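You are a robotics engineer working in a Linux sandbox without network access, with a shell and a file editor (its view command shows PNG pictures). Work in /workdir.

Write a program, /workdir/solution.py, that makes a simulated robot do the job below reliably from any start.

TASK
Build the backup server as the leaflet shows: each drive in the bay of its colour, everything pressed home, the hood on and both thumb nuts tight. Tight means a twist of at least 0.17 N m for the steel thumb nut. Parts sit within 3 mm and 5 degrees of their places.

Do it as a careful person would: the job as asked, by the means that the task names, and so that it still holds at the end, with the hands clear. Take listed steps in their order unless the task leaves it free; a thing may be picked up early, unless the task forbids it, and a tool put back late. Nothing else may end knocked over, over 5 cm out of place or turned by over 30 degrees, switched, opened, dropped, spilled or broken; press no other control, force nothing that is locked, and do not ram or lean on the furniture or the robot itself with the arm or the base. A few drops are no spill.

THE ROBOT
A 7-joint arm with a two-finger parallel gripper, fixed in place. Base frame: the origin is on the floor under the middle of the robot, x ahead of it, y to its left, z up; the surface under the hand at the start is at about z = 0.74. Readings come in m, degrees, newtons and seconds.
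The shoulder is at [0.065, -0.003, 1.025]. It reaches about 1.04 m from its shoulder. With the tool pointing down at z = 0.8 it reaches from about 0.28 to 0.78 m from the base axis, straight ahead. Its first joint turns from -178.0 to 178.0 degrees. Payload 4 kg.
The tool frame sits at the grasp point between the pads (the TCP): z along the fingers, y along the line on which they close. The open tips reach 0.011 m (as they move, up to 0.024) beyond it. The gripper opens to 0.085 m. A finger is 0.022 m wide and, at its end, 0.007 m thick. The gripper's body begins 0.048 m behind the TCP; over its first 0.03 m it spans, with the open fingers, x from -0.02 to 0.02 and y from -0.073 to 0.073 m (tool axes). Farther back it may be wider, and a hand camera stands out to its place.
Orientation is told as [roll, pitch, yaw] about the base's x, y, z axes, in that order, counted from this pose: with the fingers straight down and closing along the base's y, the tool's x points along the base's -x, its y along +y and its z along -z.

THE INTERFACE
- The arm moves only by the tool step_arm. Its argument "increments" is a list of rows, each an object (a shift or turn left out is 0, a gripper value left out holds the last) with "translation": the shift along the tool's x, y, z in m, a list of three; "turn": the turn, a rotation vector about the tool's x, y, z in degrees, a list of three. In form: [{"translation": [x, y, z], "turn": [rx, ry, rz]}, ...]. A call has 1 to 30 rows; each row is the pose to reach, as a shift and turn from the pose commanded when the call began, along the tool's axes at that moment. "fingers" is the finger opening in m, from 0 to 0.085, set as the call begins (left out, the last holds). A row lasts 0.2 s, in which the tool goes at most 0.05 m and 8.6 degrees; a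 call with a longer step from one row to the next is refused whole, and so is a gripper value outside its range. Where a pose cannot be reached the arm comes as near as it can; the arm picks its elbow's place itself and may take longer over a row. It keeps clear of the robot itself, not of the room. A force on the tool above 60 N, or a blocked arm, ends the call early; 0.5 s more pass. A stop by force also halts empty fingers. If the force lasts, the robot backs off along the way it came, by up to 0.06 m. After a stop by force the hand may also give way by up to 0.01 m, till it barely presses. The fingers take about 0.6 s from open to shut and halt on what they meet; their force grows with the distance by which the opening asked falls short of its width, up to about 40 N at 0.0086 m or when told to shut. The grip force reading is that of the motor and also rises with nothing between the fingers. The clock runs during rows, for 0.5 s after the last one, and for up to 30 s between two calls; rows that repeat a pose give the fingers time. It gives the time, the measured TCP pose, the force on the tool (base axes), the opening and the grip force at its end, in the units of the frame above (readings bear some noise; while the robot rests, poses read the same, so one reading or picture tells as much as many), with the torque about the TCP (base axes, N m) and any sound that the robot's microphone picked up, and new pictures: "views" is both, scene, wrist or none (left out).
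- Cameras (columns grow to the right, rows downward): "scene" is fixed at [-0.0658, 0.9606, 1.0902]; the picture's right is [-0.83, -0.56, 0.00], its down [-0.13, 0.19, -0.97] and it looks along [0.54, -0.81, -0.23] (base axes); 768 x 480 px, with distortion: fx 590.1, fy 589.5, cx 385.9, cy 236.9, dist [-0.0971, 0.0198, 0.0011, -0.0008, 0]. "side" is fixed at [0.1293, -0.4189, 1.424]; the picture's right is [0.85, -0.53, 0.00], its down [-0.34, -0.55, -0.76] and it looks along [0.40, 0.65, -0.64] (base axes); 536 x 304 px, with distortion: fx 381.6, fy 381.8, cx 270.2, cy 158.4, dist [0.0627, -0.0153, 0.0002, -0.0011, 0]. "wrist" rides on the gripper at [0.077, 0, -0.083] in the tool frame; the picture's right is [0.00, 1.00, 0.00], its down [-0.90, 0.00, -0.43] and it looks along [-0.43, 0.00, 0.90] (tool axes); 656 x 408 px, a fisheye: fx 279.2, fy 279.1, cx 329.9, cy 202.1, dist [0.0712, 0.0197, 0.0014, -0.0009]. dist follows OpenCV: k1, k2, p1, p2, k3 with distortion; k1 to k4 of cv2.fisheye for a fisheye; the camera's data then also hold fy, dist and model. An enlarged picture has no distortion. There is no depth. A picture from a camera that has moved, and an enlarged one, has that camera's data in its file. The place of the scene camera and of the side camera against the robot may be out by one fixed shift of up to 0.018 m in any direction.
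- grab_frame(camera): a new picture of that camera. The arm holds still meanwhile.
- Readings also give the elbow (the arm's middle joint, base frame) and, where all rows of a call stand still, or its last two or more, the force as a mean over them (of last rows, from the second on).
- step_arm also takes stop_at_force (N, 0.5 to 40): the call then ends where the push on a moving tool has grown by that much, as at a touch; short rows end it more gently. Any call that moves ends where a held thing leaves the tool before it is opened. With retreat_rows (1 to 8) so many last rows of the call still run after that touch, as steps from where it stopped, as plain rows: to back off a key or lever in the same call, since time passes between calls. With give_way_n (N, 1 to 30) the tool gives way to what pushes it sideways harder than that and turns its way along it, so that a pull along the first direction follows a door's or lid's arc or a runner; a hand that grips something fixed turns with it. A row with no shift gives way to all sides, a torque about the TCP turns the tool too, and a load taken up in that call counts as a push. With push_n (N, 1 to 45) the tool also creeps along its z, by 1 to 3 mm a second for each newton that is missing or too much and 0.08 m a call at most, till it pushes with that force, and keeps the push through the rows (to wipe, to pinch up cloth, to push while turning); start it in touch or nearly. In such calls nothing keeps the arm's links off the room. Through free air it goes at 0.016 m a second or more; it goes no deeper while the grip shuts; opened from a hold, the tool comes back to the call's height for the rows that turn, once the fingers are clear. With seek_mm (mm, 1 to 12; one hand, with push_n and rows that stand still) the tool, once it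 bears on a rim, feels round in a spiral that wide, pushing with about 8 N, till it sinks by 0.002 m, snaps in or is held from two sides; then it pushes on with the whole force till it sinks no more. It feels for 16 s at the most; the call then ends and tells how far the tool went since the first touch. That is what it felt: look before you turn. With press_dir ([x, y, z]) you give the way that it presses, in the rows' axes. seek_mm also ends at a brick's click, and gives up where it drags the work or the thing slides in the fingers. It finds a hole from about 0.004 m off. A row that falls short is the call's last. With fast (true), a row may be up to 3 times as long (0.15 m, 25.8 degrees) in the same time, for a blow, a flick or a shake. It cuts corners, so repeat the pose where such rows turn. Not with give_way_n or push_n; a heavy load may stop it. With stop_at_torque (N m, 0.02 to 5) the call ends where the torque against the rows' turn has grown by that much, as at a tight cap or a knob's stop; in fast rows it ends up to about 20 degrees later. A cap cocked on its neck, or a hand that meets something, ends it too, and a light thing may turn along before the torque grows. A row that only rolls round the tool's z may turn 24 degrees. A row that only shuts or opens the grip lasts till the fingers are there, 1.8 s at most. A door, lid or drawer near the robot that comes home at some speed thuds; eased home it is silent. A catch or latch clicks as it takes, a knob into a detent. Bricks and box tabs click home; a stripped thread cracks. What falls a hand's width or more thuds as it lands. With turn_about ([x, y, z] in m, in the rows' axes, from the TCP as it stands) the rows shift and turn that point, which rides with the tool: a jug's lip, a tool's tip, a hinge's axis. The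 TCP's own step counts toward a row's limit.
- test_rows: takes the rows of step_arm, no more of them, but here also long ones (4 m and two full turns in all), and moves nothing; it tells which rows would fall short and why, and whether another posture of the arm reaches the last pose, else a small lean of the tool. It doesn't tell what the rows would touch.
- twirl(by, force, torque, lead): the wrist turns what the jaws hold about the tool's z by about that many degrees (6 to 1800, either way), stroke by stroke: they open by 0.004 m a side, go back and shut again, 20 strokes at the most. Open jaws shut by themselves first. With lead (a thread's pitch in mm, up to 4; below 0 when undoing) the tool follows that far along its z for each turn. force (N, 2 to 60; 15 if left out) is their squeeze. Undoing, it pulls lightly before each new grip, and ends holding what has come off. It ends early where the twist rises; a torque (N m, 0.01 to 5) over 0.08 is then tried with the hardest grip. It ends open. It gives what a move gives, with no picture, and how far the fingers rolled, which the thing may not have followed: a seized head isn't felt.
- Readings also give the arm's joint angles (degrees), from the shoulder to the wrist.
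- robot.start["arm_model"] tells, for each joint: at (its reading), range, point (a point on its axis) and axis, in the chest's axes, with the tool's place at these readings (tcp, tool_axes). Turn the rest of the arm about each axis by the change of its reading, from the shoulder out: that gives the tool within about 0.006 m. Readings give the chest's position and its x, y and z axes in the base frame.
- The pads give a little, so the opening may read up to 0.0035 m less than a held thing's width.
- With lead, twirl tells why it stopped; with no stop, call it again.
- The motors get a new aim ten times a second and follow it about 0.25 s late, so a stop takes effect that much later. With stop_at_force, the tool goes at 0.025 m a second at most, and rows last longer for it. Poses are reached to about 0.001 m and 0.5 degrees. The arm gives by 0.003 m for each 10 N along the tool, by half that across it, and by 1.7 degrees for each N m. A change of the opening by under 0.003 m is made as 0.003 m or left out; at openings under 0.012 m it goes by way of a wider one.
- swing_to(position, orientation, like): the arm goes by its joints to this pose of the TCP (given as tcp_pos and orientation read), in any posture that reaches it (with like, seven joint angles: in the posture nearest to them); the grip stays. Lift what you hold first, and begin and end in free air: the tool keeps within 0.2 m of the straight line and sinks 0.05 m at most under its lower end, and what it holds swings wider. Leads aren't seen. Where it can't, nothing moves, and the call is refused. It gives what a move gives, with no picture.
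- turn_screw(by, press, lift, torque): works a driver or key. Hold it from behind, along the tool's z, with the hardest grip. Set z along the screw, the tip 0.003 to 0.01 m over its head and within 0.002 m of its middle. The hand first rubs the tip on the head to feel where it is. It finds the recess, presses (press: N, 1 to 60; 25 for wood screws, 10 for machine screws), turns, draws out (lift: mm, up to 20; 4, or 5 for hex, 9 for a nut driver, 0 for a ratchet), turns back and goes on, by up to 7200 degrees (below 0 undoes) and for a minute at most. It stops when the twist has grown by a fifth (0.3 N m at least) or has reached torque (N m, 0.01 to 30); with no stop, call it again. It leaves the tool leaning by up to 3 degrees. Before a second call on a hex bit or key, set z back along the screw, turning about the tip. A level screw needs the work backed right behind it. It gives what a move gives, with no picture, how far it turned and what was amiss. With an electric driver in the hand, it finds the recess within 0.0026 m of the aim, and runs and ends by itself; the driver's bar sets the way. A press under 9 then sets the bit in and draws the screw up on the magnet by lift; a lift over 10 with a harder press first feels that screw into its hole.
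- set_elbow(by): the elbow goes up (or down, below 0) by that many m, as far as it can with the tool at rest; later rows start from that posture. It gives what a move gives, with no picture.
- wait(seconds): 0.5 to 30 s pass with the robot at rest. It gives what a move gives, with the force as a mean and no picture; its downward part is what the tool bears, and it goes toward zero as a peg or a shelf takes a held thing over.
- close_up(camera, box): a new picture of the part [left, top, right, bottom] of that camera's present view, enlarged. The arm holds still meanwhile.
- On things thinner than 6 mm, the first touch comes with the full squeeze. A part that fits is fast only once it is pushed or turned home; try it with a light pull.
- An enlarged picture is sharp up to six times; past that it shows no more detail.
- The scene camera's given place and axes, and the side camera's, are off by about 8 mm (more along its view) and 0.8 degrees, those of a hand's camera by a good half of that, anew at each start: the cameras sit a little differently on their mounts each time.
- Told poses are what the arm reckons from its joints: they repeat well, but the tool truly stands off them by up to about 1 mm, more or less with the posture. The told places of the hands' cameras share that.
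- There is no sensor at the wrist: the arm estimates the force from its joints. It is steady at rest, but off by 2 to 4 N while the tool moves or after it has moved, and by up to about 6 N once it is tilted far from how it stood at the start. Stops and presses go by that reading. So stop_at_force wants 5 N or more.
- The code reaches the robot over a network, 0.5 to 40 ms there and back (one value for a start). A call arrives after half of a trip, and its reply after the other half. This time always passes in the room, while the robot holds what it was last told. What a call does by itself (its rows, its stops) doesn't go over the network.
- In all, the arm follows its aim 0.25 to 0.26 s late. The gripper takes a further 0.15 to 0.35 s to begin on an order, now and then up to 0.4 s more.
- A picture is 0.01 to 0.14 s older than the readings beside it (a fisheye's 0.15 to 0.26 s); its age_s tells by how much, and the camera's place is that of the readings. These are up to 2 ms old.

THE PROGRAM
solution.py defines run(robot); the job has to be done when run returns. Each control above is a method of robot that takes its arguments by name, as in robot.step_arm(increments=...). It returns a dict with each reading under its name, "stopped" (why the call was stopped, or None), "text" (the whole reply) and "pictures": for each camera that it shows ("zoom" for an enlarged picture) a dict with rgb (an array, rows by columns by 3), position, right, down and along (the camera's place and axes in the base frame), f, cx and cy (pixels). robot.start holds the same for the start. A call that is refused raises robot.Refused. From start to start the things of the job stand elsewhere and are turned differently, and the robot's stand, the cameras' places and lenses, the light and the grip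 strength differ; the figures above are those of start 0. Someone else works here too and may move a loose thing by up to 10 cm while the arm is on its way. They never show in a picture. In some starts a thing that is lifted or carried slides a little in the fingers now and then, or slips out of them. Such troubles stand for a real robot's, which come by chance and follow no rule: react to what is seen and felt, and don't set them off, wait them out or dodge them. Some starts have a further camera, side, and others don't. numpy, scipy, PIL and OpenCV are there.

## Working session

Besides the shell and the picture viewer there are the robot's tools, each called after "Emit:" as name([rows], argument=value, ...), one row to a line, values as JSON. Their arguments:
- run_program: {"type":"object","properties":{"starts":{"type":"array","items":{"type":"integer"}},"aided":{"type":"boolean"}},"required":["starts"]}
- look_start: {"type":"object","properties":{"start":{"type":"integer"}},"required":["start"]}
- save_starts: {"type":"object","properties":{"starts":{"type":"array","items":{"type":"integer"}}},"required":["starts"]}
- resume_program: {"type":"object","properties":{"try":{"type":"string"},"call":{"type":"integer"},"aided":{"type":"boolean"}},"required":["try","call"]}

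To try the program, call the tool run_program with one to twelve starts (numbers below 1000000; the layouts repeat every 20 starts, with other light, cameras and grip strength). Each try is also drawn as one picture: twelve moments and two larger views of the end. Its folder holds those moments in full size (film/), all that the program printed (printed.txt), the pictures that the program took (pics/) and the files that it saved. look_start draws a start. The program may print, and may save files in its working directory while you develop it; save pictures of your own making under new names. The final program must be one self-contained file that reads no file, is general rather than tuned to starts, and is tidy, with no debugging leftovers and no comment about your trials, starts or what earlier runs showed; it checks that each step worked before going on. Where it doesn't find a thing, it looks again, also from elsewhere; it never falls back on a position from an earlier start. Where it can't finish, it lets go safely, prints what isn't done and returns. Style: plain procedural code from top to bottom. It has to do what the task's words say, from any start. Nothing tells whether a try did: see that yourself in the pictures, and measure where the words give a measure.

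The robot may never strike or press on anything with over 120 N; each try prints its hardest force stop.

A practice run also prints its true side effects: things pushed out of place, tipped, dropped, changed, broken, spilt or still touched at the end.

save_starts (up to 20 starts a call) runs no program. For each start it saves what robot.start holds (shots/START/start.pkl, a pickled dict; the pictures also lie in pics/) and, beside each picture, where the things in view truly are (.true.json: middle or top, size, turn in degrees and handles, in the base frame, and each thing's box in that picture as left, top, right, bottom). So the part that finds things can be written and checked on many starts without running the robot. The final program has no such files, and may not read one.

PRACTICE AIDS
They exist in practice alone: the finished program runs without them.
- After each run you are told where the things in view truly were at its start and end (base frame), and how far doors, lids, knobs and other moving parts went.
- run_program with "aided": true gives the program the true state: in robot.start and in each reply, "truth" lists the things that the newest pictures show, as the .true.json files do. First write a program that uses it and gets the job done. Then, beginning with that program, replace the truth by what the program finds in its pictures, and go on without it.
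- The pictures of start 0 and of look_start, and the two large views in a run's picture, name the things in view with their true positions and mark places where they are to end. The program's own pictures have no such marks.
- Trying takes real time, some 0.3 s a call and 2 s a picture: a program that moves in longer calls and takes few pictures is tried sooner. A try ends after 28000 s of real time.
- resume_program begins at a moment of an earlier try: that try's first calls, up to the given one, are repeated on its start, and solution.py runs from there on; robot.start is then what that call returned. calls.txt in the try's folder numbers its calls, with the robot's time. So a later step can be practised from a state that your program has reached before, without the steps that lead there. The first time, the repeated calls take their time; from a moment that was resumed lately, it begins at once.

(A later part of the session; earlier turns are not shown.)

```bash
cd /workdir && cat src/g_plan.py src/h_job.py
```

```text
# ---------------------------------------------------------------- choosing grasps

def pad_area(kind, tool, width):
    """How many square millimetres of a pad bear on the part, or on a nut's flat; the tool is given in the part's frame."""
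    pad = np.stack(np.meshgrid(np.arange(-10.5, 11), [0], -np.arange(0.5, 30)), -1).reshape(-1, 3) * MM + UP * tip_reach(width)
    face = boxes(np.eye(4), [NUT_FLAT]) if kind == 'nut' and abs(tool[2, 1]) < 0.5 else part_boxes(kind, np.eye(4))
    return np.sum((np.abs(carry(tool, pad) - face[0][0][:3, 3]) < face[0][1]).all(1))


def grips(kind, frame):
    """Ways to hold a part that stands or lies at that pose: (cost, the tool in the part's frame, width).

    A thin part may also be held by its edges, with the pads set off so that they miss whatever it stands against."""
    size, depth = size_of(kind), KINDS[kind]['depth'] * MM
    leans = (0, 7, -7, 15, -15, 22, -22, 30, -30, 38, -38, 45, -45, 52, -52, 60, -60, 75, -75, 90, -90, 105, -105, 135, -135, 180)
    aside_and_round = [(0, 0), (0, 90), (0, -90)]
    aside_and_round += [(side * (0.0125 - min(size[:2]) / 2), 0) for side in (-1, 1) if 'holder' in KINDS[kind]]
    if kind == 'hood':
        aside_and_round = [(offset, 0) for offset in (0, 0.01, -0.01, 0.02, -0.02)]
        aside_and_round += [(0, roll) for roll in (15, -15, 25, -25, 38, -38)]
    yaws = np.arange(0, 360, 15) + np.degrees(np.arctan2(frame[2, 1], frame[2, 0])) if kind == 'nut' else range(0, 360, 90)
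    for yaw, lean, (offset, roll) in itertools.product(yaws, leans, aside_and_round):
        axes = tool_axes(yaw) @ turn([roll, 0, 0]) @ turn([0, lean, 0])
        slope = angle(frame[:3, :3] @ axes[:, 2], -UP)
        width = size[0] - 0.6 * MM if kind == 'nut' and not roll else np.abs(axes[:, 1]) @ size
        if slope > 62 or width > 0.076 or abs(roll) == 90 and abs(lean) > (0 if kind == 'nut' else 38):
            continue
        if offset and kind != 'hood' and (abs(lean) > 15 or width < min(size[:2]) + MM):
            continue
        for short in (0, 0.2, 0.4):
            if axes[2, 2] < -0.45:
                tips = UP * (size[2] / 2 - (0.6 - short) * depth) + axes[:, 2] * 0.4 * depth + tool_axes(yaw)[:, 0] * offset
            else:
                thickness = np.min(size / (np.abs(axes[:, 2]) + 1e-6))
                tips = axes[:, 2] * (min(thickness, max(depth, 0.017)) * (1 - short) - thickness / 2)
            tool = pose(tips - axes[:, 2] * tip_reach(width), axes)
            over = lowest_point(hand_boxes(frame @ tool, width)[:4]) - ground_under(frame[:3, 3])
            tool = shifted(tool, frame[2, :3] * max(1.2 * MM - over, 0))
            area = pad_area(kind, tool, width)
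            if area >= (32 if kind == 'nut' else 6):
                across = 0.3 if kind == 'sink' and yaw % 180 else 20 * (width - min(size[:2])) * (kind != 'nut')
                cost = slope / 40 + 60 * abs(offset) + abs(roll) / 10 * (kind == 'hood') + 2 * short + across + 30 / area
                yield cost, tool, width


def room_for(name, frame, grip, fixed, gaps, least=0.5 * MM):
    """How far to open the fingers beyond the part to come down on it at that pose, and what that costs; or None."""
    _, grasp, width = grip
    tool, body = frame @ grasp, part_boxes(world['parts'][name]['kind'], frame)
    joints = joints_for(tool)
    if joints is None or joints_for(shifted(tool, UP * 0.045)) is None:
        return None
    options = []
    for gap in gaps:
        hand = hand_boxes(tool, width + 2 * gap) + hand_boxes(tool, width)[:4]
        room = min(clearance(hand, fixed + body[1:], way_out(tool) * 0.12), clearance(hand[4:-4], body[:1]))
        if room > least:
            cost = max(4 - room / MM, 0) / 3 + (gaps[0] - gap) * 60 + max(abs(joints[6]) - 90, 0) / 300
            options.append((cost, width + 2 * gap))
        if room > 4 * MM:
            break
    return min(options, default=None)


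def takeable(name, frame, least):
    """The grips with which the hand can take the part at that pose: (cost, grip, opening), the simplest first."""
    part, fixed = world['parts'][name], obstacles([name])
    options = []
    for grip in grips(part['kind'], frame):
        room = room_for(name, frame, grip, fixed, [gap * MM for gap in (7, 4.5, 2.5)], least)
        if room:
            tool = frame @ grip[1]
            refusals = sum(abs(tool[:3, 1] @ other[:3, 1]) > 0.8 and apart(tool, other)[0] < 0.02 for other in part['refused'])
            jaws = boxes(tool, [((0, 0, tip_reach(grip[2]) / MM - 19), (22, room[1] / MM, 38))])
            options.append((grip[0] + room[0] + 2 * refusals + 4 * (clearance(jaws, fixed) < 0), grip, room[1]))
    return sorted(options, key=lambda option: option[0])


def entry_height(name):
    """How far over its seat a part is when it meets its slot or stud."""
    if name == 'hood':
        return STUD_TOP * MM - HOOD_SEAT * MM + standing_height('hood')
    return (STUD_TOP + 7.5 - NUT_SEAT if name in STUDS else SLOTS[name][4] - FLOOR) * MM


def rim_height(name):
    """How far over its seat a part is held up if it misses its way in."""
    return (STUD_TOP - HOOD_TOP + 3) * MM if name == 'hood' else entry_height(name)


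def hover_over(name, goal, held, seated):
    """The tool's pose with the part just over its goal."""
    return within_reach(shifted(goal, UP * (0.013 + (entry_height(name) if seated else 0.018))) @ inverse(held))


def best_move(name, frame, options, place, seated=False):
    """The simplest of these grips that takes the part from that pose to the place: (grip, opening, its turn there); or None."""
    kind, fixed = world['parts'][name]['kind'], obstacles([name])
    moves = []
    for (cost, grip, opening), (k, twist) in itertools.product(options, enumerate(symmetries(kind))):
        goal = place @ pose(axes=twist)
        slope = angle((goal @ grip[1])[:3, 2], -UP)
        upset = kind in ('memory', 'stick', 'filter', 'drive') and k > 0 and frame[2, 2] > 0.8
        askew = abs(grip[1][2, 1]) > 0.01
        if slope < 63 and not (seated and askew):
            moves.append((cost + 3 * upset + slope / 80 + apart(goal, frame)[1] / 600, grip, opening, twist))
    best, least, dead_ends = None, np.inf, 0
    for cost, grip, opening, twist in sorted(moves, key=lambda move: move[0]):
        if cost >= least or dead_ends > 8:
            break
        goal, held = place @ pose(axes=twist), inverse(grip[1])
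        room = room_for(name, goal if seated else shifted(goal, UP * 2 * MM), grip, fixed, [3 * MM, 2 * MM])
        height = entry_height(name) + 0.015 if seated else 0
        if room and cost + room[0] < least and joints_for(shifted(goal @ grip[1], UP * height)) is not None:
            if route(shifted(frame @ grip[1], UP * 0.03), hover_over(name, goal, held, seated), (name, held, grip[2])):
                best, least = (grip, opening, twist), cost + room[0]
            else:
                dead_ends += 1
    return best


def toppled(frame):
    """0 for an upright part, 1 for one on its side, 2 for one that is upside down."""
    return int(frame[2, 2] < 0.8) + int(frame[2, 2] < -0.8)


def resting_places(name, frame):
    """Places to put a part down for a new grip: empty holders, then free spots, the most upright first."""
    kind = world['parts'][name]['kind']
    others = loose_boxes([name])
    for stand_kind, stand in sorted(world['stands'], key=lambda stand: apart(stand[1], frame)[0]):
        if stand_kind == kind and clearance(part_boxes(kind, stand), others) > 3 * MM:
            yield stand
    face = np.abs(frame[2, :2]).argmax() if toppled(frame) < 2 else size_of(kind)[:2].argmin()
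    upper = frame[:3, face] * np.copysign(1, frame[2, face])
    flat = turn(unit(np.cross(upper, UP)) * angle(upper, UP)) @ frame[:3, :3]
    spots = [carry(world['board'], (x, y, 0)) for x in np.arange(-0.11, 0.1, 0.025) for y in np.arange(-0.36, 0.37, 0.025)]
    spots.sort(key=lambda spot: np.linalg.norm(spot - frame[:3, 3]) + np.linalg.norm(spot - world['base'][:3, 3]))
    fixed = obstacles([name])[2:]
    stands_alone = kind in ('sink', 'fan', 'hood', 'nut')
    for axes in [np.eye(3), flat, turn([180, 0, 0])][0 if stands_alone else 1:toppled(frame) + 1]:
        used = []
        for spot, yaw in itertools.product(spots, range(0, 360, 45)):
            place = pose(spot, turn(UP * yaw) @ axes)
            place = shifted(place, UP * (spot[2] - lowest_point(part_boxes(kind, place))))
            fresh = all(yaw != other[1] or np.linalg.norm(spot - other[0]) > 0.06 for other in used)
            if fresh and len(used) < 40 and clearance(part_boxes(kind, place), fixed) > (0.012 if kind == 'hood' else 0.03):
                used.append((spot, yaw))
                yield place


def plan_move(name, frame, detours=3, least=0.5 * MM):
    """A grip and a goal for the part at that pose: its seat (None), or else a place from which it gets there.

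    `least` is the room that the hand must have as it takes the part."""
    options = takeable(name, frame, least)
    move = best_move(name, frame, options, seat_of(name), seated=True)
    if move or not detours or not options:
        return move and (*move, None)
    for place in resting_places(name, frame):
        if toppled(place) >= detours:
            break
        move = best_move(name, frame, options, place)
        if move and plan_move(name, place @ pose(axes=move[2]), toppled(place)):
            return (*move, place)
    return None


# ---------------------------------------------------------------- picking and placing

def top_of(name):
    part = world['parts'][name]
    return part['pose'][2, 3] + np.abs(part['pose'][2, :3]) @ size_of(part['kind']) / 2


def holding(width):
    return max(width - 5 * MM, 1.5 * MM) < world['reading']['grip_width'] < width + 3 * MM


def let_go():
    """Opens the fingers just clear of whatever is between them and leaves upward."""
    set_fingers(world['reading']['grip_width'] + 6 * MM)
    rise(0.04, way_out(world['tool']), stop_at_force=12)


def still_there(name):
    """A last look from just over a part; less will do where a new search has found it at the same place."""
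    part = world['parts'][name]
    view = snapshot(part['pose'][:3, 3], 0.025 + max(size_of(part['kind'])) / 2)
    edges, cover = model_of(part['kind'])[0], known_boxes([name])
    found, share = fit_edges([view], edges, part['pose'], np.array([0.7 * MM] * 3 + [0.4] * 3), cover, (1.2 * MM, 0.7 * MM))
    again = np.linalg.norm(part['pose'][:3, 3] - part['checked']) < 3 * MM
    part['checked'] = part['pose'][:3, 3]
    return (share + 1.5 * balance([view], found, edges, cover)) / 2 > (0.3 if again else DOUBTFUL)


def pick_up(name, grip, opening):
    """Takes the part and lifts it a little; returns the load, or None with the hand clear."""
    part = world['parts'][name]
    _, grasp, width = grip
    tool = part['pose'] @ grasp
    way = way_out(tool)
    height = np.clip(top_of(name) + 0.022 - lowest_point(hand_boxes(tool, opening)), 0.03, 0.06)
    set_fingers(opening)
    if travel(within_reach(shifted(tool, way * height))):
        rise(0.03)
        part['pose'] = None
        return None
    if not still_there(name):
        return None
    if slide(tool, stop_at_force=9) and apart(world['tool'], tool)[0] > 2.5 * MM:
        part['refused'].append(tool)
        rise(0.05, way)
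        return None
    set_fingers(0)
    part.update(handled=True, fast=False, presses=0)
    held = pose((inverse(world['tool']) @ part['pose'])[:3, 3] * [1, 0, 1], inverse(grasp)[:3, :3])
    if not holding(width) or rise(0.03, stop_at_force=20) or not holding(width):
        let_go()
        return None
    return name, held, width


def set_down(load, goal):
    """Carries the load to a resting place and lowers it till it bears; False if it didn't get there."""
    name, held, width = load
    hover = hover_over(name, goal, held, False)
    travel(hover, load)
    if apart(world['tool'], hover)[0] > 0.025 or not holding(width):
        return False
    down = shifted(goal, -UP * MM) @ inverse(held)
    for force in (6, 8, 10):
        if holding(width) and apart(world['tool'], down)[0] > 4 * MM:
            slide(down, stride=0.004, stop_at_force=force)
    return holding(width)


def bring_over_seat(load, twist):
    """Carries the load to just over its seat and looks where the base now stands; False if it didn't get there."""
    name, held, width = load
    for _ in range(3):
        goal = seat_of(name) @ pose(axes=twist)
        hover = hover_over(name, goal, held, True)
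        stop = travel(hover, load)
        if stop == 'no way there' or not holding(width):
            return False
        if stop:
            rise(0.015, stop_at_force=15)
        if apart(world['tool'], hover)[0] > 0.04:
            continue
        view = snapshot(carry(world['base'], (0, 0, 0.05)), 0.13) if name == 'hood' else snapshot(goal[:3, 3] + UP * 0.02, 0.09)
        follow_base([view], loose_boxes([name], opaque=True) + part_boxes(world['parts'][name]['kind'], world['tool'] @ held)[:3])
        if np.linalg.norm((seat_of(name) - goal)[:3, 3]) < 5 * MM:
            return holding(width)
    return False


def insert(load, twist):
    """Lowers the load into its slot or onto its studs, feels for the way in where it catches, and presses it home.

    False if it stays on the rim or leaves the hand."""
    name, held, width = load
    part = world['parts'][name]
    goal = seat_of(name) @ pose(axes=twist)
    world['snapped'] = False

    def height():
        return (world['tool'] @ held)[2, 3] - goal[2, 3]
    for spiral in (4, 9):
        if not slide(shifted(goal, UP * (entry_height(name) + 5 * MM)) @ inverse(held), stop_at_force=12):
            slide(goal @ inverse(held), stride=0.004, stop_at_force=7)
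        if holding(width) and (height() > rim_height(name) - 3 * MM or name in STUDS):
            press(8, seek_mm=spiral)
        if holding(width) and name not in STUDS:
            press(18, give_way_n=2)
        if holding(width) and name not in STUDS and height() < 0.013 and not world['snapped']:
            press(40, give_way_n=2)
        if not holding(width):
            return False
        press(2, rows=6, give_way_n=2)
        part['fast'] = world['snapped'] if KINDS[part['kind']].get('latch') else name not in STUDS and abs(height()) < 3 * MM
        if part['fast'] or height() < rim_height(name) - 3 * MM:
            return True
        rise(0.012, stop_at_force=15)
    return False


def move_part(name):
    """Takes a part from where it is to its seat, or to a place for a better grip; puts it back if it can't."""
    part = world['parts'][name]
    origin = part['pose']
    move = plan_move(name, origin) or plan_move(name, origin, least=-4.5 * MM)
    if move is None:
        take_stock()
        part['pose'] = origin
        return
    grip, opening, twist, place = move
    load = pick_up(name, grip, opening)
    part['misses'] = part['misses'] + 1 if load is None else 0
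    if load is None:
        return
    placed = bring_over_seat(load, twist) and insert(load, twist) if place is None else set_down(load, place @ pose(axes=twist))
    if not placed and holding(load[2]) and not set_down(load, origin) and holding(load[2]):
        rise(TABLE_Z - lowest_point(moving_boxes(world['tool'], load, slid=False)), stop_at_force=6)
    end = world['tool'] @ load[1]
    fallen = shifted(end, UP * (ground_under(end[:3, 3]) + standing_height(part['kind']) - end[2, 3]))
    part['pose'] = end if holding(load[2]) else fallen if apart(fallen, origin)[0] > 0.07 else origin
    let_go()
    if place is None and not placed:
        follow_base(look_round(name, seat_of(name), 0.14), loose_boxes(opaque=True))


# ---------------------------------------------------------------- making parts fast

def check_seat(name):
    """Looks at the base and at a part that should be in its seat; False if the part isn't clearly seen there."""
    part = world['parts'][name]
    if part['pose'] is None or np.linalg.norm((part['pose'] - seat_of(name))[:2, 3]) > 0.012:
        return False
    views = look_round(name, seat_of(name), 0.1)
    base = follow_base(views, loose_boxes(opaque=True)) if len(views) == 2 else None
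    if base is None:
        return False
    seen = base @ inverse(world['base'])
    guess = shifted(seen @ seat_of(name), UP * 2 * MM)
    leeway = leeways(1, 3, 0.5 if part['fast'] else 1.5, 8 if name in STUDS else 1)
    found, sureness = closest_fit(views, name, guess[None], leeway)
    if sureness < (DOUBTFUL if part['fast'] else SURE):
        return False
    part['pose'] = inverse(seen) @ right_way_up(views, name, found)
    return height_in_seat(name) is not None


def height_in_seat(name):
    """How high a part stands over its seat; None if it is not well in its slot or on its stud."""
    part, seat = world['parts'][name], seat_of(name)
    offset = (part['pose'] - seat)[:3, 3]
    askew, highest = apart(nearest_twin(part['kind'], part['pose'], seat), seat)[1] > 4.5, max(rim_height(name) - 4 * MM, 5 * MM)
    if name in STUDS:
        askew, highest = angle(part['pose'][:3, 2], UP) > 10, 0.012
    return None if askew or np.hypot(*offset[:2]) > 2.8 * MM or not -3 * MM < offset[2] < highest else offset[2]


def pressing_pose(name):
    """The tool's pose with the tips of the shut fingers on top of a seated part; None if there is no room."""
    seat, fixed = seat_of(name), obstacles([name])
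    top = seat[:3, 3] + UP * size_of(world['parts'][name]['kind'])[2] / 2
    for lean, spin in itertools.product((0, 10, -10, 20, -20, 30, -30, 40, -40), (180, 90, 270, 0)):
        axes = tool_axes(tilt_and_yaw(seat[:3, :3])[1] + spin) @ turn([0, lean, 0])
        tool = pose(top - axes[:, 2] * tip_reach(0) + axes[:, 0] * 0.011 * np.sign(np.round(axes[2, 0], 2)), axes)
        hand = hand_boxes(shifted(tool, -UP * 5 * MM), 0)
        if joints_for(shifted(tool, UP * 0.012)) is not None and clearance(hand, fixed, UP * 0.1) > 3 * MM:
            return tool
    return None


def press_on_top(name, height):
    """Presses a part home from above, slowly, and feels whether it is down. A latch that stays silent is tried twice."""
    part, tool = world['parts'][name], pressing_pose(name)
    latch = KINDS[part['kind']].get('latch')
    set_fingers(0)
    world['snapped'] = False
    if tool is None or travel(within_reach(shifted(tool, UP * (height + 0.012)))):
        return rise(0.03)
    if slide(shifted(tool, -UP * 0.016), stride=0.002, stop_at_force=40):
        press(8, rows=5)
    down = abs((world['tool'] - tool)[2, 3]) < 3 * MM
    if down and latch and not (part['fast'] or world['snapped']):
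        press(45)
        rise(-4 * MM, hold=3)
        press(2, rows=6)
    part['fast'] = part['fast'] or world['snapped'] or down and (not latch or part['presses'] > 1)
    rise(0.03)


def tighten(name, height):
    """Runs a nut down its stud until the twist has risen.

    A hand that must lean to reach the nut creeps off it, so it turns a little at a time and is set back in between."""
    part = world['parts'][name]
    spot = np.append(seat_of(name)[:2, 3], top_of(name) - 8 * MM)
    inward = unit(np.cross(UP, spot - world['shoulder']))
    yaw = np.degrees(np.arctan2(*(spot - world['shoulder'])[1::-1])) + 180
    for lean in np.arange(0, 15, 0.5):
        axes = tool_axes(yaw, -inward * lean)
        tool = pose(spot - axes[:, 2] * tip_reach(0.0235), axes)
        if joints_for(tool) is not None:
            break
    set_fingers(0.036)
    stop = travel(within_reach(shifted(tool, UP * 0.02))) or slide(tool, stop_at_force=9)
    amount = 100 if lean else 900
    for turned in range(amount, 3601, amount):
        stop = stop or take_reading(world['robot'].twirl(by=amount, force=15, torque=TWIST, lead=PITCH / MM))['stopped']
        if lean and not stop:
            slide(shifted(tool, -UP * min(turned / 360 * PITCH, height)), fingers=0.036)
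    part['fast'] = bool(stop) and 'torque asked for' in stop
    set_fingers(0.036)
    rise(0.04, stop_at_force=12)


def install(name):
    """Brings a part home, whatever happens to it on the way; False if that can't be done."""
    part = world['parts'][name]
    for _ in range(14):
        if not check_seat(name) and not locate(name):
            return False
        height = height_in_seat(name)
        if height is not None and part['fast'] and height < min(2 + part['presses'], 5) * MM:
            part.update(home=True, pose=seat_of(name))
            return True
        if height is None or part['presses'] > 3:
            move_part(name)
            continue
        part['presses'] += 1
        if name in STUDS:
            tighten(name, height)
        else:
            press_on_top(name, height)
    return False


def run(robot):
    wake_up(robot)
    if not find_base():
        print('Not done: the server base was not found.')
        return
    take_stock()
    for name, _, _ in STEPS:
        if not install(name):
            break
    rise(0.05)
    left = [name for name, part in world['parts'].items() if not part['home']]
    print('Not done: ' + ', '.join(left) + '.' if left else 'The server is built.')
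```

Emit:
run_program(starts=[120,121,122,123,124,125,126,127,128,129])

```text
start 120: the program ran to its end; ended at 1377 s after 437 calls; force stops 0; side effects: none; picture: runs/033_start120/film.png
truly, at the start (base frame, m): cooling fan middle [0.382, 0.218, 0.778], turned -86.0 degrees; dust filter middle [0.4, -0.035, 0.785], turned -90.0 degrees; clear server hood middle [0.53, 0.513, 0.825], turned -90.0 degrees; memory module middle [0.385, 0.45, 0.763], turned -90.0 degrees; memory module middle [0.335, 0.45, 0.763], turned -90.0 degrees; heat sink middle [0.417, 0.537, 0.764], turned -14.0 degrees; boot stick middle [0.4, -0.105, 0.77], turned -90.0 degrees; red disk drive middle [0.545, 0.003, 0.798], turned -90.0 degrees; orange disk drive middle [0.545, -0.138, 0.798], turned -90.0 degrees; yellow disk drive middle [0.545, -0.091, 0.798], turned -90.0 degrees; green disk drive middle [0.545, 0.05, 0.798], turned -90.0 degrees; blue disk drive middle [0.545, -0.044, 0.798], turned -90.0 degrees; steel thumb nut middle [0.394, 0.276, 0.755], turned -66.0 degrees; steel thumb nut middle [0.462, -0.033, 0.755], turned -135.0 degrees; server base middle [0.51, 0.23, 0.823], turned -90.0 degrees; blue work board middle [0.46, 0.23, 0.753], turned -90.0 degrees
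truly, at the end (base frame, m): cooling fan middle [0.528, 0.16, 0.808], turned -90.0 degrees; dust filter middle [0.528, 0.129, 0.816], turned -90.0 degrees; clear server hood middle [0.51, 0.23, 0.839], turned -90.0 degrees; memory module middle [0.452, 0.282, 0.793], turned -89.0 degrees; memory module middle [0.479, 0.282, 0.793], turned -90.0 degrees; heat sink middle [0.465, 0.2, 0.794], turned -90.0 degrees; boot stick middle [0.46, 0.14, 0.8], turned -90.0 degrees; red disk drive middle [0.538, 0.328, 0.828], turned -90.0 degrees; orange disk drive middle [0.538, 0.295, 0.828], turned -90.0 degrees; yellow disk drive middle [0.538, 0.262, 0.828], turned -90.0 degrees; green disk drive middle [0.538, 0.229, 0.828], turned -90.0 degrees; blue disk drive middle [0.538, 0.196, 0.828], turned -90.0 degrees; steel thumb nut middle [0.449, 0.336, 0.896], turned -117.0 degrees; steel thumb nut middle [0.571, 0.124, 0.896], turned -179.0 degrees; server leaflet middle [0.744, 0.197, 0.873], turned -93.0 degrees; server base middle [0.51, 0.23, 0.823], turned -90.0 degrees
The server is built.

start 121: the program ran to its end; ended at 1309 s after 411 calls; force stops 0; side effects: none; picture: runs/033_start121/film.png
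truly, at the start (base frame, m): cooling fan middle [0.564, -0.086, 0.778], turned -34.0 degrees; dust filter middle [0.5, -0.135, 0.785], turned -90.0 degrees; clear server hood middle [0.63, 0.413, 0.825], turned -90.0 degrees; memory module middle [0.485, 0.35, 0.763], turned -90.0 degrees; memory module middle [0.435, 0.35, 0.763], turned -90.0 degrees; heat sink middle [0.506, 0.464, 0.764], turned -64.0 degrees; boot stick middle [0.5, -0.205, 0.77], turned -90.0 degrees; red disk drive middle [0.645, -0.097, 0.798], turned -90.0 degrees; orange disk drive middle [0.645, -0.238, 0.798], turned -90.0 degrees; yellow disk drive middle [0.645, -0.191, 0.798], turned -90.0 degrees; green disk drive middle [0.645, -0.05, 0.798], turned -90.0 degrees; blue disk drive middle [0.645, -0.144, 0.798], turned -90.0 degrees; steel thumb nut middle [0.384, 0.11, 0.749], turned -41.0 degrees; steel thumb nut middle [0.442, 0.035, 0.755], turned 100.0 degrees; blue work board middle [0.56, 0.13, 0.753], turned -90.0 degrees; server base middle [0.61, 0.13, 0.823], turned -90.0 degrees
truly, at the end (base frame, m): cooling fan middle [0.628, 0.06, 0.808], turned -90.0 degrees; dust filter middle [0.627, 0.029, 0.816], turned -91.0 degrees; clear server hood middle [0.61, 0.13, 0.839], turned -90.0 degrees; memory module middle [0.552, 0.182, 0.793], turned -89.0 degrees; memory module middle [0.579, 0.182, 0.793], turned -89.0 degrees; heat sink middle [0.565, 0.1, 0.794], turned -90.0 degrees; boot stick middle [0.56, 0.04, 0.8], turned -90.0 degrees; red disk drive middle [0.638, 0.228, 0.828], turned -90.0 degrees; orange disk drive middle [0.638, 0.195, 0.828], turned -90.0 degrees; yellow disk drive middle [0.638, 0.162, 0.828], turned -90.0 degrees; green disk drive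 middle [0.638, 0.129, 0.828], turned -90.0 degrees; blue disk drive middle [0.638, 0.096, 0.828], turned -90.0 degrees; steel thumb nut middle [0.671, 0.024, 0.896], turned -12.0 degrees; steel thumb nut middle [0.549, 0.236, 0.896], turned 85.0 degrees; server base middle [0.61, 0.13, 0.823], turned -90.0 degrees; server leaflet middle [0.873, 0.158, 0.873], turned -88.0 degrees
The server is built.

start 122: the program ran to its end; ended at 1573 s after 505 calls; force stops 0; side effects: none; picture: runs/033_start122/film.png
truly, at the start (base frame, m): cooling fan middle [0.399, 0.132, 0.778], turned 4.0 degrees; dust filter middle [0.45, 0.015, 0.785], turned -90.0 degrees; clear server hood middle [0.58, 0.563, 0.825], turned -90.0 degrees; memory module middle [0.435, 0.5, 0.763], turned -90.0 degrees; memory module middle [0.385, 0.5, 0.763], turned -90.0 degrees; heat sink middle [0.42, 0.61, 0.764], turned -90.0 degrees; boot stick middle [0.45, -0.055, 0.77], turned -90.0 degrees; red disk drive middle [0.595, 0.053, 0.798], turned -90.0 degrees; orange disk drive middle [0.595, -0.088, 0.798], turned -90.0 degrees; yellow disk drive middle [0.595, -0.041, 0.798], turned -90.0 degrees; green disk drive middle [0.595, 0.1, 0.798], turned -90.0 degrees; blue disk drive middle [0.595, 0.006, 0.798], turned -90.0 degrees; steel thumb nut middle [0.347, 0.368, 0.755], turned 28.0 degrees; steel thumb nut middle [0.515, 0.052, 0.755], turned 37.0 degrees; blue work board middle [0.51, 0.28, 0.753], turned -90.0 degrees
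truly, at the end (base frame, m): cooling fan middle [0.575, 0.209, 0.808], turned -92.0 degrees; dust filter middle [0.574, 0.178, 0.815], turned -91.0 degrees; clear server hood middle [0.558, 0.279, 0.839], turned -91.0 degrees; memory module middle [0.501, 0.332, 0.793], turned -90.0 degrees; memory module middle [0.528, 0.332, 0.793], turned -91.0 degrees; heat sink middle [0.513, 0.25, 0.794], turned -91.0 degrees; boot stick middle [0.507, 0.19, 0.8], turned -91.0 degrees; red disk drive middle [0.588, 0.377, 0.828], turned -91.0 degrees; orange disk drive middle [0.587, 0.344, 0.828], turned -91.0 degrees; yellow disk drive middle [0.587, 0.311, 0.828], turned -91.0 degrees; green disk drive middle [0.586, 0.278, 0.828], turned -92.0 degrees; blue disk drive middle [0.586, 0.245, 0.828], turned -92.0 degrees; steel thumb nut middle [0.617, 0.172, 0.896], turned 8.0 degrees; steel thumb nut middle [0.499, 0.386, 0.896], turned 11.0 degrees; server base middle [0.558, 0.279, 0.823], turned -91.0 degrees; server leaflet middle [0.825, 0.31, 0.873], turned -103.0 degrees
The server is built.

start 123: the program ran to its end; ended at 1380 s after 431 calls; force stops 0; side effects: none; picture: runs/033_start123/film.png
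truly, at the start (base frame, m): cooling fan middle [0.402, 0.122, 0.778], turned 36.0 degrees; dust filter middle [0.45, -0.035, 0.785], turned -90.0 degrees; clear server hood middle [0.615, 0.546, 0.825], turned -175.0 degrees; memory module middle [0.435, 0.45, 0.763], turned -90.0 degrees; memory module middle [0.385, 0.45, 0.763], turned -90.0 degrees; heat sink middle [0.427, 0.524, 0.764], turned -101.0 degrees; boot stick middle [0.45, -0.105, 0.77], turned -90.0 degrees; red disk drive middle [0.595, 0.003, 0.798], turned -90.0 degrees; orange disk drive middle [0.595, -0.138, 0.798], turned -90.0 degrees; yellow disk drive middle [0.595, -0.091, 0.798], turned -90.0 degrees; green disk drive middle [0.595, 0.05, 0.798], turned -90.0 degrees; blue disk drive middle [0.595, -0.044, 0.798], turned -90.0 degrees; steel thumb nut middle [0.33, 0.365, 0.747], turned -170.0 degrees; steel thumb nut middle [0.446, 0.201, 0.755], turned -43.0 degrees
truly, at the end (base frame, m): cooling fan middle [0.579, 0.16, 0.808], turned 91.0 degrees; dust filter middle [0.578, 0.129, 0.816], turned -89.0 degrees; clear server hood middle [0.56, 0.23, 0.839], turned -90.0 degrees; memory module middle [0.503, 0.282, 0.793], turned -89.0 degrees; memory module middle [0.53, 0.282, 0.793], turned -90.0 degrees; heat sink middle [0.516, 0.2, 0.794], turned -90.0 degrees; boot stick middle [0.511, 0.14, 0.8], turned -89.0 degrees; red disk drive middle [0.588, 0.328, 0.828], turned -90.0 degrees; orange disk drive middle [0.588, 0.295, 0.828], turned -90.0 degrees; yellow disk drive middle [0.589, 0.262, 0.828], turned -90.0 degrees; green disk drive middle [0.589, 0.229, 0.828], turned -90.0 degrees; blue disk drive middle [0.589, 0.196, 0.828], turned -90.0 degrees; steel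 thumb nut middle [0.499, 0.336, 0.896], turned 171.0 degrees; steel thumb nut middle [0.622, 0.124, 0.896], turned -111.0 degrees; server leaflet middle [0.816, 0.193, 0.873], turned -97.0 degrees; server base middle [0.561, 0.23, 0.823], turned -90.0 degrees
The server is built.

start 124: the program ran to its end; ended at 1296 s after 409 calls; force stops 0; side effects: none; picture: runs/033_start124/film.png
truly, at the start (base frame, m): cooling fan middle [0.389, 0.172, 0.778], turned 161.0 degrees; dust filter middle [0.45, 0.015, 0.785], turned -90.0 degrees; clear server hood middle [0.58, 0.563, 0.825], turned -90.0 degrees; memory module middle [0.435, 0.5, 0.763], turned -90.0 degrees; memory module middle [0.385, 0.5, 0.763], turned -90.0 degrees; heat sink middle [0.456, 0.603, 0.764], turned -101.0 degrees; boot stick middle [0.45, -0.055, 0.77], turned -90.0 degrees; red disk drive middle [0.595, 0.053, 0.798], turned -90.0 degrees; orange disk drive middle [0.595, -0.088, 0.798], turned -90.0 degrees; yellow disk drive middle [0.595, -0.041, 0.798], turned -90.0 degrees; green disk drive middle [0.595, 0.1, 0.798], turned -90.0 degrees; blue disk drive middle [0.595, 0.006, 0.798], turned -90.0 degrees; steel thumb nut middle [0.332, 0.534, 0.747], turned -25.0 degrees; steel thumb nut middle [0.507, 0.061, 0.755], turned 44.0 degrees; server base middle [0.56, 0.28, 0.823], turned -90.0 degrees; blue work board middle [0.51, 0.28, 0.753], turned -90.0 degrees
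truly, at the end (base frame, m): cooling fan middle [0.578, 0.21, 0.808], turned 90.0 degrees; dust filter middle [0.577, 0.179, 0.816], turned -90.0 degrees; clear server hood middle [0.56, 0.28, 0.839], turned -90.0 degrees; memory module middle [0.502, 0.332, 0.793], turned -90.0 degrees; memory module middle [0.529, 0.332, 0.793], turned -90.0 degrees; heat sink middle [0.515, 0.25, 0.794], turned -90.0 degrees; boot stick middle [0.51, 0.19, 0.8], turned -90.0 degrees; red disk drive middle [0.588, 0.378, 0.828], turned -90.0 degrees; orange disk drive middle [0.588, 0.345, 0.828], turned -90.0 degrees; yellow disk drive middle [0.588, 0.312, 0.828], turned -90.0 degrees; green disk drive middle [0.588, 0.279, 0.828], turned -90.0 degrees; blue disk drive middle [0.588, 0.246, 0.828], turned -90.0 degrees; steel thumb nut middle [0.621, 0.174, 0.896], turned -34.0 degrees; steel thumb nut middle [0.499, 0.386, 0.896], turned 18.0 degrees; server leaflet middle [0.797, 0.264, 0.873], turned -94.0 degrees; server base middle [0.56, 0.28, 0.823], turned -90.0 degrees
The server is built.

start 125: the program ran to its end; ended at 1475 s after 481 calls; force stops 0; side effects: none; picture: runs/033_start125/film.png
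truly, at the start (base frame, m): cooling fan middle [0.505, 0.168, 0.778], turned 83.0 degrees; dust filter middle [0.45, 0.065, 0.785], turned -90.0 degrees; clear server hood middle [0.58, 0.613, 0.825], turned -90.0 degrees; memory module middle [0.435, 0.55, 0.763], turned -90.0 degrees; memory module middle [0.385, 0.55, 0.763], turned -90.0 degrees; heat sink middle [0.423, 0.45, 0.764], turned 75.0 degrees; boot stick middle [0.45, -0.005, 0.77], turned -90.0 degrees; red disk drive middle [0.595, 0.103, 0.798], turned -90.0 degrees; orange disk drive middle [0.595, -0.038, 0.798], turned -90.0 degrees; yellow disk drive middle [0.595, 0.009, 0.798], turned -90.0 degrees; green disk drive middle [0.595, 0.15, 0.798], turned -90.0 degrees; blue disk drive middle [0.595, 0.056, 0.798], turned -90.0 degrees; steel thumb nut middle [0.335, 0.277, 0.749], turned 149.0 degrees; steel thumb nut middle [0.411, 0.248, 0.755], turned 38.0 degrees; blue work board middle [0.51, 0.33, 0.753], turned -90.0 degrees; server base middle [0.56, 0.33, 0.823], turned -90.0 degrees
truly, at the end (base frame, m): cooling fan middle [0.578, 0.26, 0.808], turned 90.0 degrees; dust filter middle [0.578, 0.229, 0.816], turned -90.0 degrees; clear server hood middle [0.56, 0.33, 0.839], turned -90.0 degrees; memory module middle [0.529, 0.382, 0.793], turned 90.0 degrees; memory module middle [0.502, 0.382, 0.793], turned -90.0 degrees; heat sink middle [0.515, 0.3, 0.794], turned 90.0 degrees; boot stick middle [0.51, 0.24, 0.8], turned -90.0 degrees; red disk drive middle [0.588, 0.428, 0.828], turned -90.0 degrees; orange disk drive middle [0.588, 0.395, 0.828], turned -90.0 degrees; yellow disk drive middle [0.588, 0.362, 0.828], turned -90.0 degrees; green disk drive middle [0.588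, 0.329, 0.828], turned -90.0 degrees; blue disk drive middle [0.588, 0.296, 0.828], turned -90.0 degrees; steel thumb nut middle [0.621, 0.224, 0.896], turned 138.0 degrees; steel thumb nut middle [0.499, 0.436, 0.896], turned 12.0 degrees; server leaflet middle [0.795, 0.235, 0.873], turned -91.0 degrees; server base middle [0.56, 0.33, 0.823], turned -90.0 degrees
The server is built.

start 126: the program ran to its end; ended at 1370 s after 435 calls; force stops 0; side effects: none; picture: runs/033_start126/film.png
truly, at the start (base frame, m): cooling fan middle [0.46, 0.093, 0.778], turned 164.0 degrees; dust filter middle [0.5, -0.035, 0.785], turned -90.0 degrees; clear server hood middle [0.584, 0.538, 0.825], turned 89.0 degrees; memory module middle [0.485, 0.45, 0.763], turned -90.0 degrees; memory module middle [0.435, 0.45, 0.763], turned -90.0 degrees; heat sink middle [0.47, 0.56, 0.764], turned -90.0 degrees; boot stick middle [0.5, -0.105, 0.77], turned -90.0 degrees; red disk drive middle [0.645, 0.003, 0.798], turned -90.0 degrees; orange disk drive middle [0.645, -0.138, 0.798], turned -90.0 degrees; yellow disk drive middle [0.645, -0.091, 0.798], turned -90.0 degrees; green disk drive middle [0.645, 0.05, 0.798], turned -90.0 degrees; blue disk drive middle [0.645, -0.044, 0.798], turned -90.0 degrees; steel thumb nut middle [0.384, 0.187, 0.749], turned 154.0 degrees; steel thumb nut middle [0.442, 0.229, 0.755], turned -80.0 degrees; blue work board middle [0.56, 0.23, 0.753], turned -90.0 degrees
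truly, at the end (base frame, m): cooling fan middle [0.628, 0.16, 0.808], turned 91.0 degrees; dust filter middle [0.628, 0.129, 0.816], turned -90.0 degrees; clear server hood middle [0.61, 0.23, 0.839], turned 90.0 degrees; memory module middle [0.552, 0.282, 0.793], turned -90.0 degrees; memory module middle [0.579, 0.282, 0.793], turned -90.0 degrees; heat sink middle [0.565, 0.2, 0.794], turned -90.0 degrees; boot stick middle [0.56, 0.14, 0.8], turned -90.0 degrees; red disk drive middle [0.638, 0.328, 0.828], turned -90.0 degrees; orange disk drive middle [0.638, 0.295, 0.828], turned -90.0 degrees; yellow disk drive middle [0.638, 0.262, 0.828], turned -90.0 degrees; green disk drive middle [0.638, 0.229, 0.828], turned -90.0 degrees; blue disk drive middle [0.638, 0.196, 0.828], turned -90.0 degrees; steel thumb nut middle [0.671, 0.124, 0.896], turned 134.0 degrees; steel thumb nut middle [0.549, 0.336, 0.896], turned -101.0 degrees; server leaflet middle [0.874, 0.229, 0.873], turned -78.0 degrees; server base middle [0.61, 0.23, 0.823], turned -90.0 degrees
The server is built.

start 127: the program ran to its end; ended at 1372 s after 423 calls; force stops 0; side effects: none; picture: runs/033_start127/film.png
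truly, at the start (base frame, m): cooling fan middle [0.339, 0.097, 0.778], turned 28.0 degrees; dust filter middle [0.4, 0.015, 0.785], turned -90.0 degrees; clear server hood middle [0.53, 0.563, 0.825], turned -90.0 degrees; memory module middle [0.385, 0.5, 0.763], turned -90.0 degrees; memory module middle [0.335, 0.5, 0.763], turned -90.0 degrees; heat sink middle [0.392, 0.584, 0.764], turned 50.0 degrees; boot stick middle [0.4, -0.055, 0.77], turned -90.0 degrees; red disk drive middle [0.545, 0.053, 0.798], turned -90.0 degrees; orange disk drive middle [0.545, -0.088, 0.798], turned -90.0 degrees; yellow disk drive middle [0.545, -0.041, 0.798], turned -90.0 degrees; green disk drive middle [0.545, 0.1, 0.798], turned -90.0 degrees; blue disk drive middle [0.545, 0.006, 0.798], turned -90.0 degrees; steel thumb nut middle [0.312, 0.275, 0.755], turned 158.0 degrees; steel thumb nut middle [0.333, 0.168, 0.755], turned -143.0 degrees; blue work board middle [0.46, 0.28, 0.753], turned -90.0 degrees; server base middle [0.51, 0.28, 0.823], turned -90.0 degrees
truly, at the end (base frame, m): cooling fan middle [0.528, 0.21, 0.808], turned 90.0 degrees; dust filter middle [0.528, 0.179, 0.816], turned -90.0 degrees; clear server hood middle [0.51, 0.28, 0.839], turned -90.0 degrees; memory module middle [0.452, 0.332, 0.793], turned -90.0 degrees; memory module middle [0.479, 0.332, 0.793], turned -90.0 degrees; heat sink middle [0.465, 0.25, 0.794], turned 90.0 degrees; boot stick middle [0.46, 0.19, 0.8], turned -90.0 degrees; red disk drive middle [0.538, 0.378, 0.828], turned -90.0 degrees; orange disk drive middle [0.538, 0.345, 0.828], turned -90.0 degrees; yellow disk drive middle [0.538, 0.312, 0.828], turned -90.0 degrees; green disk drive middle [0.538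, 0.279, 0.828], turned -90.0 degrees; blue disk drive middle [0.538, 0.246, 0.828], turned -90.0 degrees; steel thumb nut middle [0.571, 0.174, 0.896], turned 144.0 degrees; steel thumb nut middle [0.449, 0.386, 0.896], turned -167.0 degrees; server base middle [0.51, 0.28, 0.823], turned -90.0 degrees; server leaflet middle [0.774, 0.276, 0.873], turned -101.0 degrees
The server is built.

start 128: the program ran to its end; ended at 1483 s after 544 calls; force stops 0; side effects: none; picture: runs/033_start128/film.png
truly, at the start (base frame, m): cooling fan middle [0.386, 0.182, 0.778], turned -154.0 degrees; dust filter middle [0.45, -0.035, 0.785], turned -90.0 degrees; clear server hood middle [0.58, 0.513, 0.825], turned -90.0 degrees; memory module middle [0.435, 0.45, 0.763], turned -90.0 degrees; memory module middle [0.385, 0.45, 0.763], turned -90.0 degrees; heat sink middle [0.441, 0.521, 0.764], turned 12.0 degrees; boot stick middle [0.45, -0.105, 0.77], turned -90.0 degrees; red disk drive middle [0.595, 0.003, 0.798], turned -90.0 degrees; orange disk drive middle [0.595, -0.138, 0.798], turned -90.0 degrees; yellow disk drive middle [0.595, -0.091, 0.798], turned -90.0 degrees; green disk drive middle [0.595, 0.05, 0.798], turned -90.0 degrees; blue disk drive middle [0.595, -0.044, 0.798], turned -90.0 degrees; steel thumb nut middle [0.358, 0.532, 0.755], turned -109.0 degrees; steel thumb nut middle [0.506, 0.071, 0.755], turned -42.0 degrees; server base middle [0.56, 0.23, 0.823], turned -90.0 degrees; blue work board middle [0.51, 0.23, 0.753], turned -90.0 degrees
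truly, at the end (base frame, m): cooling fan middle [0.553, 0.139, 0.869], turned -78.0 degrees; dust filter middle [0.45, -0.035, 0.785], turned -90.0 degrees; clear server hood middle [0.58, 0.513, 0.825], turned -90.0 degrees; memory module middle [0.537, 0.162, 0.822], turned -86.0 degrees; memory module middle [0.564, 0.164, 0.822], turned -87.0 degrees; heat sink middle [0.555, 0.094, 0.867], turned -87.0 degrees; boot stick middle [0.553, 0.046, 0.904], turned -86.0 degrees; red disk drive middle [0.595, 0.003, 0.798], turned -90.0 degrees; orange disk drive middle [0.595, -0.138, 0.798], turned -90.0 degrees; yellow disk drive middle [0.595, -0.091, 0.798], turned -90.0 degrees; green disk drive middle [0.595, 0.044, 0.799], turned -90.0 degrees; blue disk drive middle [0.595, -0.044, 0.798], turned -90.0 degrees; steel thumb nut middle [0.358, 0.532, 0.755], turned -109.0 degrees; steel thumb nut middle [0.506, 0.071, 0.755], turned -41.0 degrees; server base middle [0.597, 0.138, 0.875], turned -86.0 degrees; blue work board middle [0.51, 0.23, 0.753], turned -90.0 degrees
Not done: fan, filter, blue drive, green drive, yellow drive, orange drive, red drive, hood, near nut, far nut.

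start 129: the program ran to its end; ended at 1593 s after 557 calls; force stops 0; side effects: none; picture: runs/033_start129/film.png
truly, at the start (base frame, m): cooling fan middle [0.583, 0.172, 0.778], turned -163.0 degrees; dust filter middle [0.6, 0.015, 0.785], turned -90.0 degrees; clear server hood middle [0.74, 0.61, 0.825], turned -175.0 degrees; memory module middle [0.585, 0.5, 0.763], turned -90.0 degrees; memory module middle [0.535, 0.5, 0.763], turned -90.0 degrees; heat sink middle [0.57, 0.61, 0.764], turned -90.0 degrees; boot stick middle [0.6, -0.055, 0.77], turned -90.0 degrees; red disk drive middle [0.745, 0.053, 0.798], turned -90.0 degrees; orange disk drive middle [0.745, -0.088, 0.798], turned -90.0 degrees; yellow disk drive middle [0.745, -0.041, 0.798], turned -90.0 degrees; green disk drive middle [0.745, 0.1, 0.798], turned -90.0 degrees; blue disk drive middle [0.745, 0.006, 0.798], turned -90.0 degrees; steel thumb nut middle [0.52, 0.292, 0.755], turned 51.0 degrees; steel thumb nut middle [0.65, 0.051, 0.755], turned -36.0 degrees
truly, at the end (base frame, m): cooling fan middle [0.728, 0.21, 0.808], turned -91.0 degrees; dust filter middle [0.728, 0.179, 0.816], turned -90.0 degrees; clear server hood middle [0.71, 0.28, 0.839], turned -90.0 degrees; memory module middle [0.679, 0.332, 0.793], turned -89.0 degrees; memory module middle [0.652, 0.332, 0.793], turned -90.0 degrees; heat sink middle [0.665, 0.25, 0.794], turned -90.0 degrees; boot stick middle [0.66, 0.19, 0.8], turned -89.0 degrees; red disk drive middle [0.738, 0.378, 0.828], turned -90.0 degrees; orange disk drive middle [0.738, 0.345, 0.828], turned -90.0 degrees; yellow disk drive middle [0.738, 0.312, 0.828], turned -90.0 degrees; green disk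 drive middle [0.738, 0.279, 0.828], turned -90.0 degrees; blue disk drive middle [0.738, 0.246, 0.828], turned -90.0 degrees; steel thumb nut middle [0.771, 0.174, 0.896], turned 60.0 degrees; steel thumb nut middle [0.649, 0.386, 0.896], turned 13.0 degrees; server base middle [0.71, 0.28, 0.823], turned -90.0 degrees; server leaflet middle [0.972, 0.243, 0.873], turned -89.0 degrees
The server is built.
```

View /workdir/runs/033_start128/film.png

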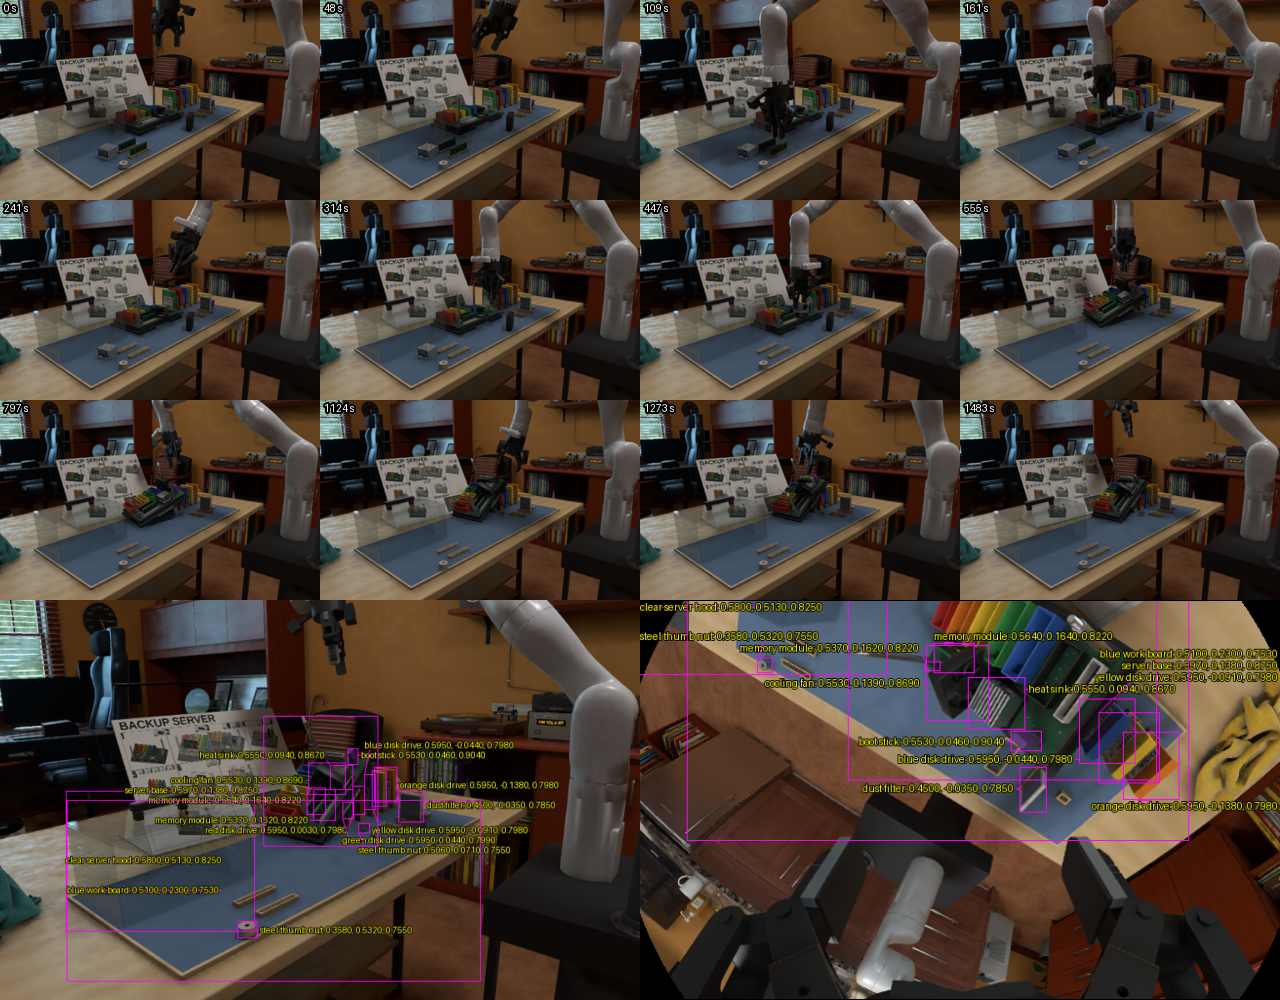

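```bash
cd /workdir && ls runs/033_start128 runs/033_start128/film && cat dev/raw.py && wc runs/033_start128/calls.txt && sed -n 1,3p runs/033_start128/calls.txt | cut -c1-300
```

```text
runs/033_start128:
calls.txt
film
film.png
pics
printed.txt
solution.py

runs/033_start128/film:
00_0s.png
01_48s.png
02_109s.png
03_161s.png
04_241s.png
05_314s.png
06_447s.png
07_555s.png
08_797s.png
09_1124s.png
10_1273s.png
11_1483s.png
exec(open('/workdir/dev/r1.py').read().split("if __name__")[0])
def raw(run,twin,mark):
    load('runs/'+twin,False)
    st=pickle.load(open('runs/'+twin+'/views.pkl','rb'))['marks'][mark][1]
    world.update(st)
    calls=[int(l.split()[0]) for l in open('runs/'+run+'/calls.txt') if 'close_up' in l]
    fs=sorted(glob.glob('runs/'+run+'/pics/*zoom.png'),key=lambda f:int(os.path.basename(f).split('_')[0]))
    V=[]
    for c,f in zip(calls,fs):
        j=json.load(open(f[:-3]+'json')); cam=camera_of(j)
        u,_,vt=np.linalg.svd(cam[:3,:3]); cam[:3,:3]=u@vt
        n=cv2.imread(f).shape[0]/2; ray=cam[:3,:3]@[(n-j['cx'])/j['f'],(n-j['cy'])/j['f'],1]; t=(cam[2,3]-0.755)/-ray[2]
        V.append(dict(call=c,file=f,told=cam,f=j['f'],middle=np.array([j['cx'],j['cy']]),opening=0.085,aim=cam[:3,3]+t*ray,tool=cam@inverse(world['mount'])))
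    return V

def at(V,*calls): return [pic(v) for c in calls for v in V if v['call']==c]
  544  2176 11454 runs/033_start128/calls.txt
1 1.9 s step_arm
2 10.1 s swing_to
3 12.4 s step_arm
```

```bash
cd /workdir && awk '$2>400 && $2<640' runs/033_start128/calls.txt | awk '{printf "%s:%s:%s  ", $1,$2,substr($4,1,5)}' | fold -w 200; echo; cat dev/mont.py; ls runs/033_start128/pics | head; ls runs/033_start128/pics | wc -l
```

```text
158:406.8:step_  159:409.1:step_  160:410.2:step_  161:412.5:step_  162:415.3:step_  163:415.3:close  164:419.0:step_  165:419.1:close  166:421.8:step_  167:426.3:step_  168:432.6:step_  169:432.6:clo
se  170:434.9:step_  171:436.9:step_  172:438.9:step_  173:441.4:step_  174:446.7:step_  175:446.7:close  176:447.7:step_  177:449.0:step_  178:451.5:step_  179:454.0:step_  180:455.7:step_  181:457.0
:step_  182:459.3:step_  183:461.4:step_  184:461.4:close  185:466.4:step_  186:466.4:close  187:471.7:step_  188:471.7:close  189:474.2:step_  190:474.2:close  191:476.9:step_  192:483.4:step_  193:4
85.1:step_  194:489.7:step_  195:489.7:close  196:492.3:step_  197:493.6:step_  198:495.5:step_  199:498.9:step_  200:503.7:step_  201:503.7:close  202:505.0:step_  203:522.1:step_  204:524.6:step_  2
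05:526.3:step_  206:527.5:step_  207:528.7:step_  208:529.7:step_  209:546.8:step_  210:549.3:step_  211:551.0:step_  212:552.2:step_  213:553.7:step_  214:555.0:step_  215:557.3:step_  216:561.4:step
_  217:561.4:close  218:565.3:step_  219:567.3:swing  220:570.0:step_  221:570.0:close  222:574.5:step_  223:574.5:close  224:577.6:step_  225:577.6:close  226:585.7:step_  227:585.7:close  228:587.8:
step_  229:587.8:close  230:590.1:step_  231:590.1:close  232:592.2:step_  233:592.2:close  234:594.4:step_  235:594.4:close  236:596.6:step_  237:596.7:close  238:598.8:step_  239:598.8:close  240:60
1.0:step_  241:601.0:close  242:603.1:step_  243:603.1:close  244:633.5:step_  245:633.5:close  246:638.9:step_  247:638.9:close  
import sys,cv2,numpy as np
def mont(out,files,cols=2,w=None):
    ims=[cv2.imread(f) if isinstance(f,str) else f for f in files]
    if w: ims=[cv2.resize(i,(w,int(i.shape[0]*w/i.shape[1])),interpolation=cv2.INTER_AREA if w<i.shape[1] else cv2.INTER_CUBIC) for i in ims]
    H=max(i.shape[0] for i in ims);W=max(i.shape[1] for i in ims)
    rows=(len(ims)+cols-1)//cols
    M=np.zeros((rows*H,cols*W,3),np.uint8)
    for k,i in enumerate(ims):
        M[k//cols*H:k//cols*H+i.shape[0],k%cols*W:k%cols*W+i.shape[1]]=i
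    cv2.imwrite(out,M)
if __name__=='__main__':
    mont(sys.argv[1],sys.argv[4:],int(sys.argv[2]),int(sys.argv[3]) or None)
000_scene.json
000_scene.png
000_side.json
000_side.png
000_wrist.json
000_wrist.png
005_zoom.json
005_zoom.png
007_zoom.json
007_zoom.png
394
```

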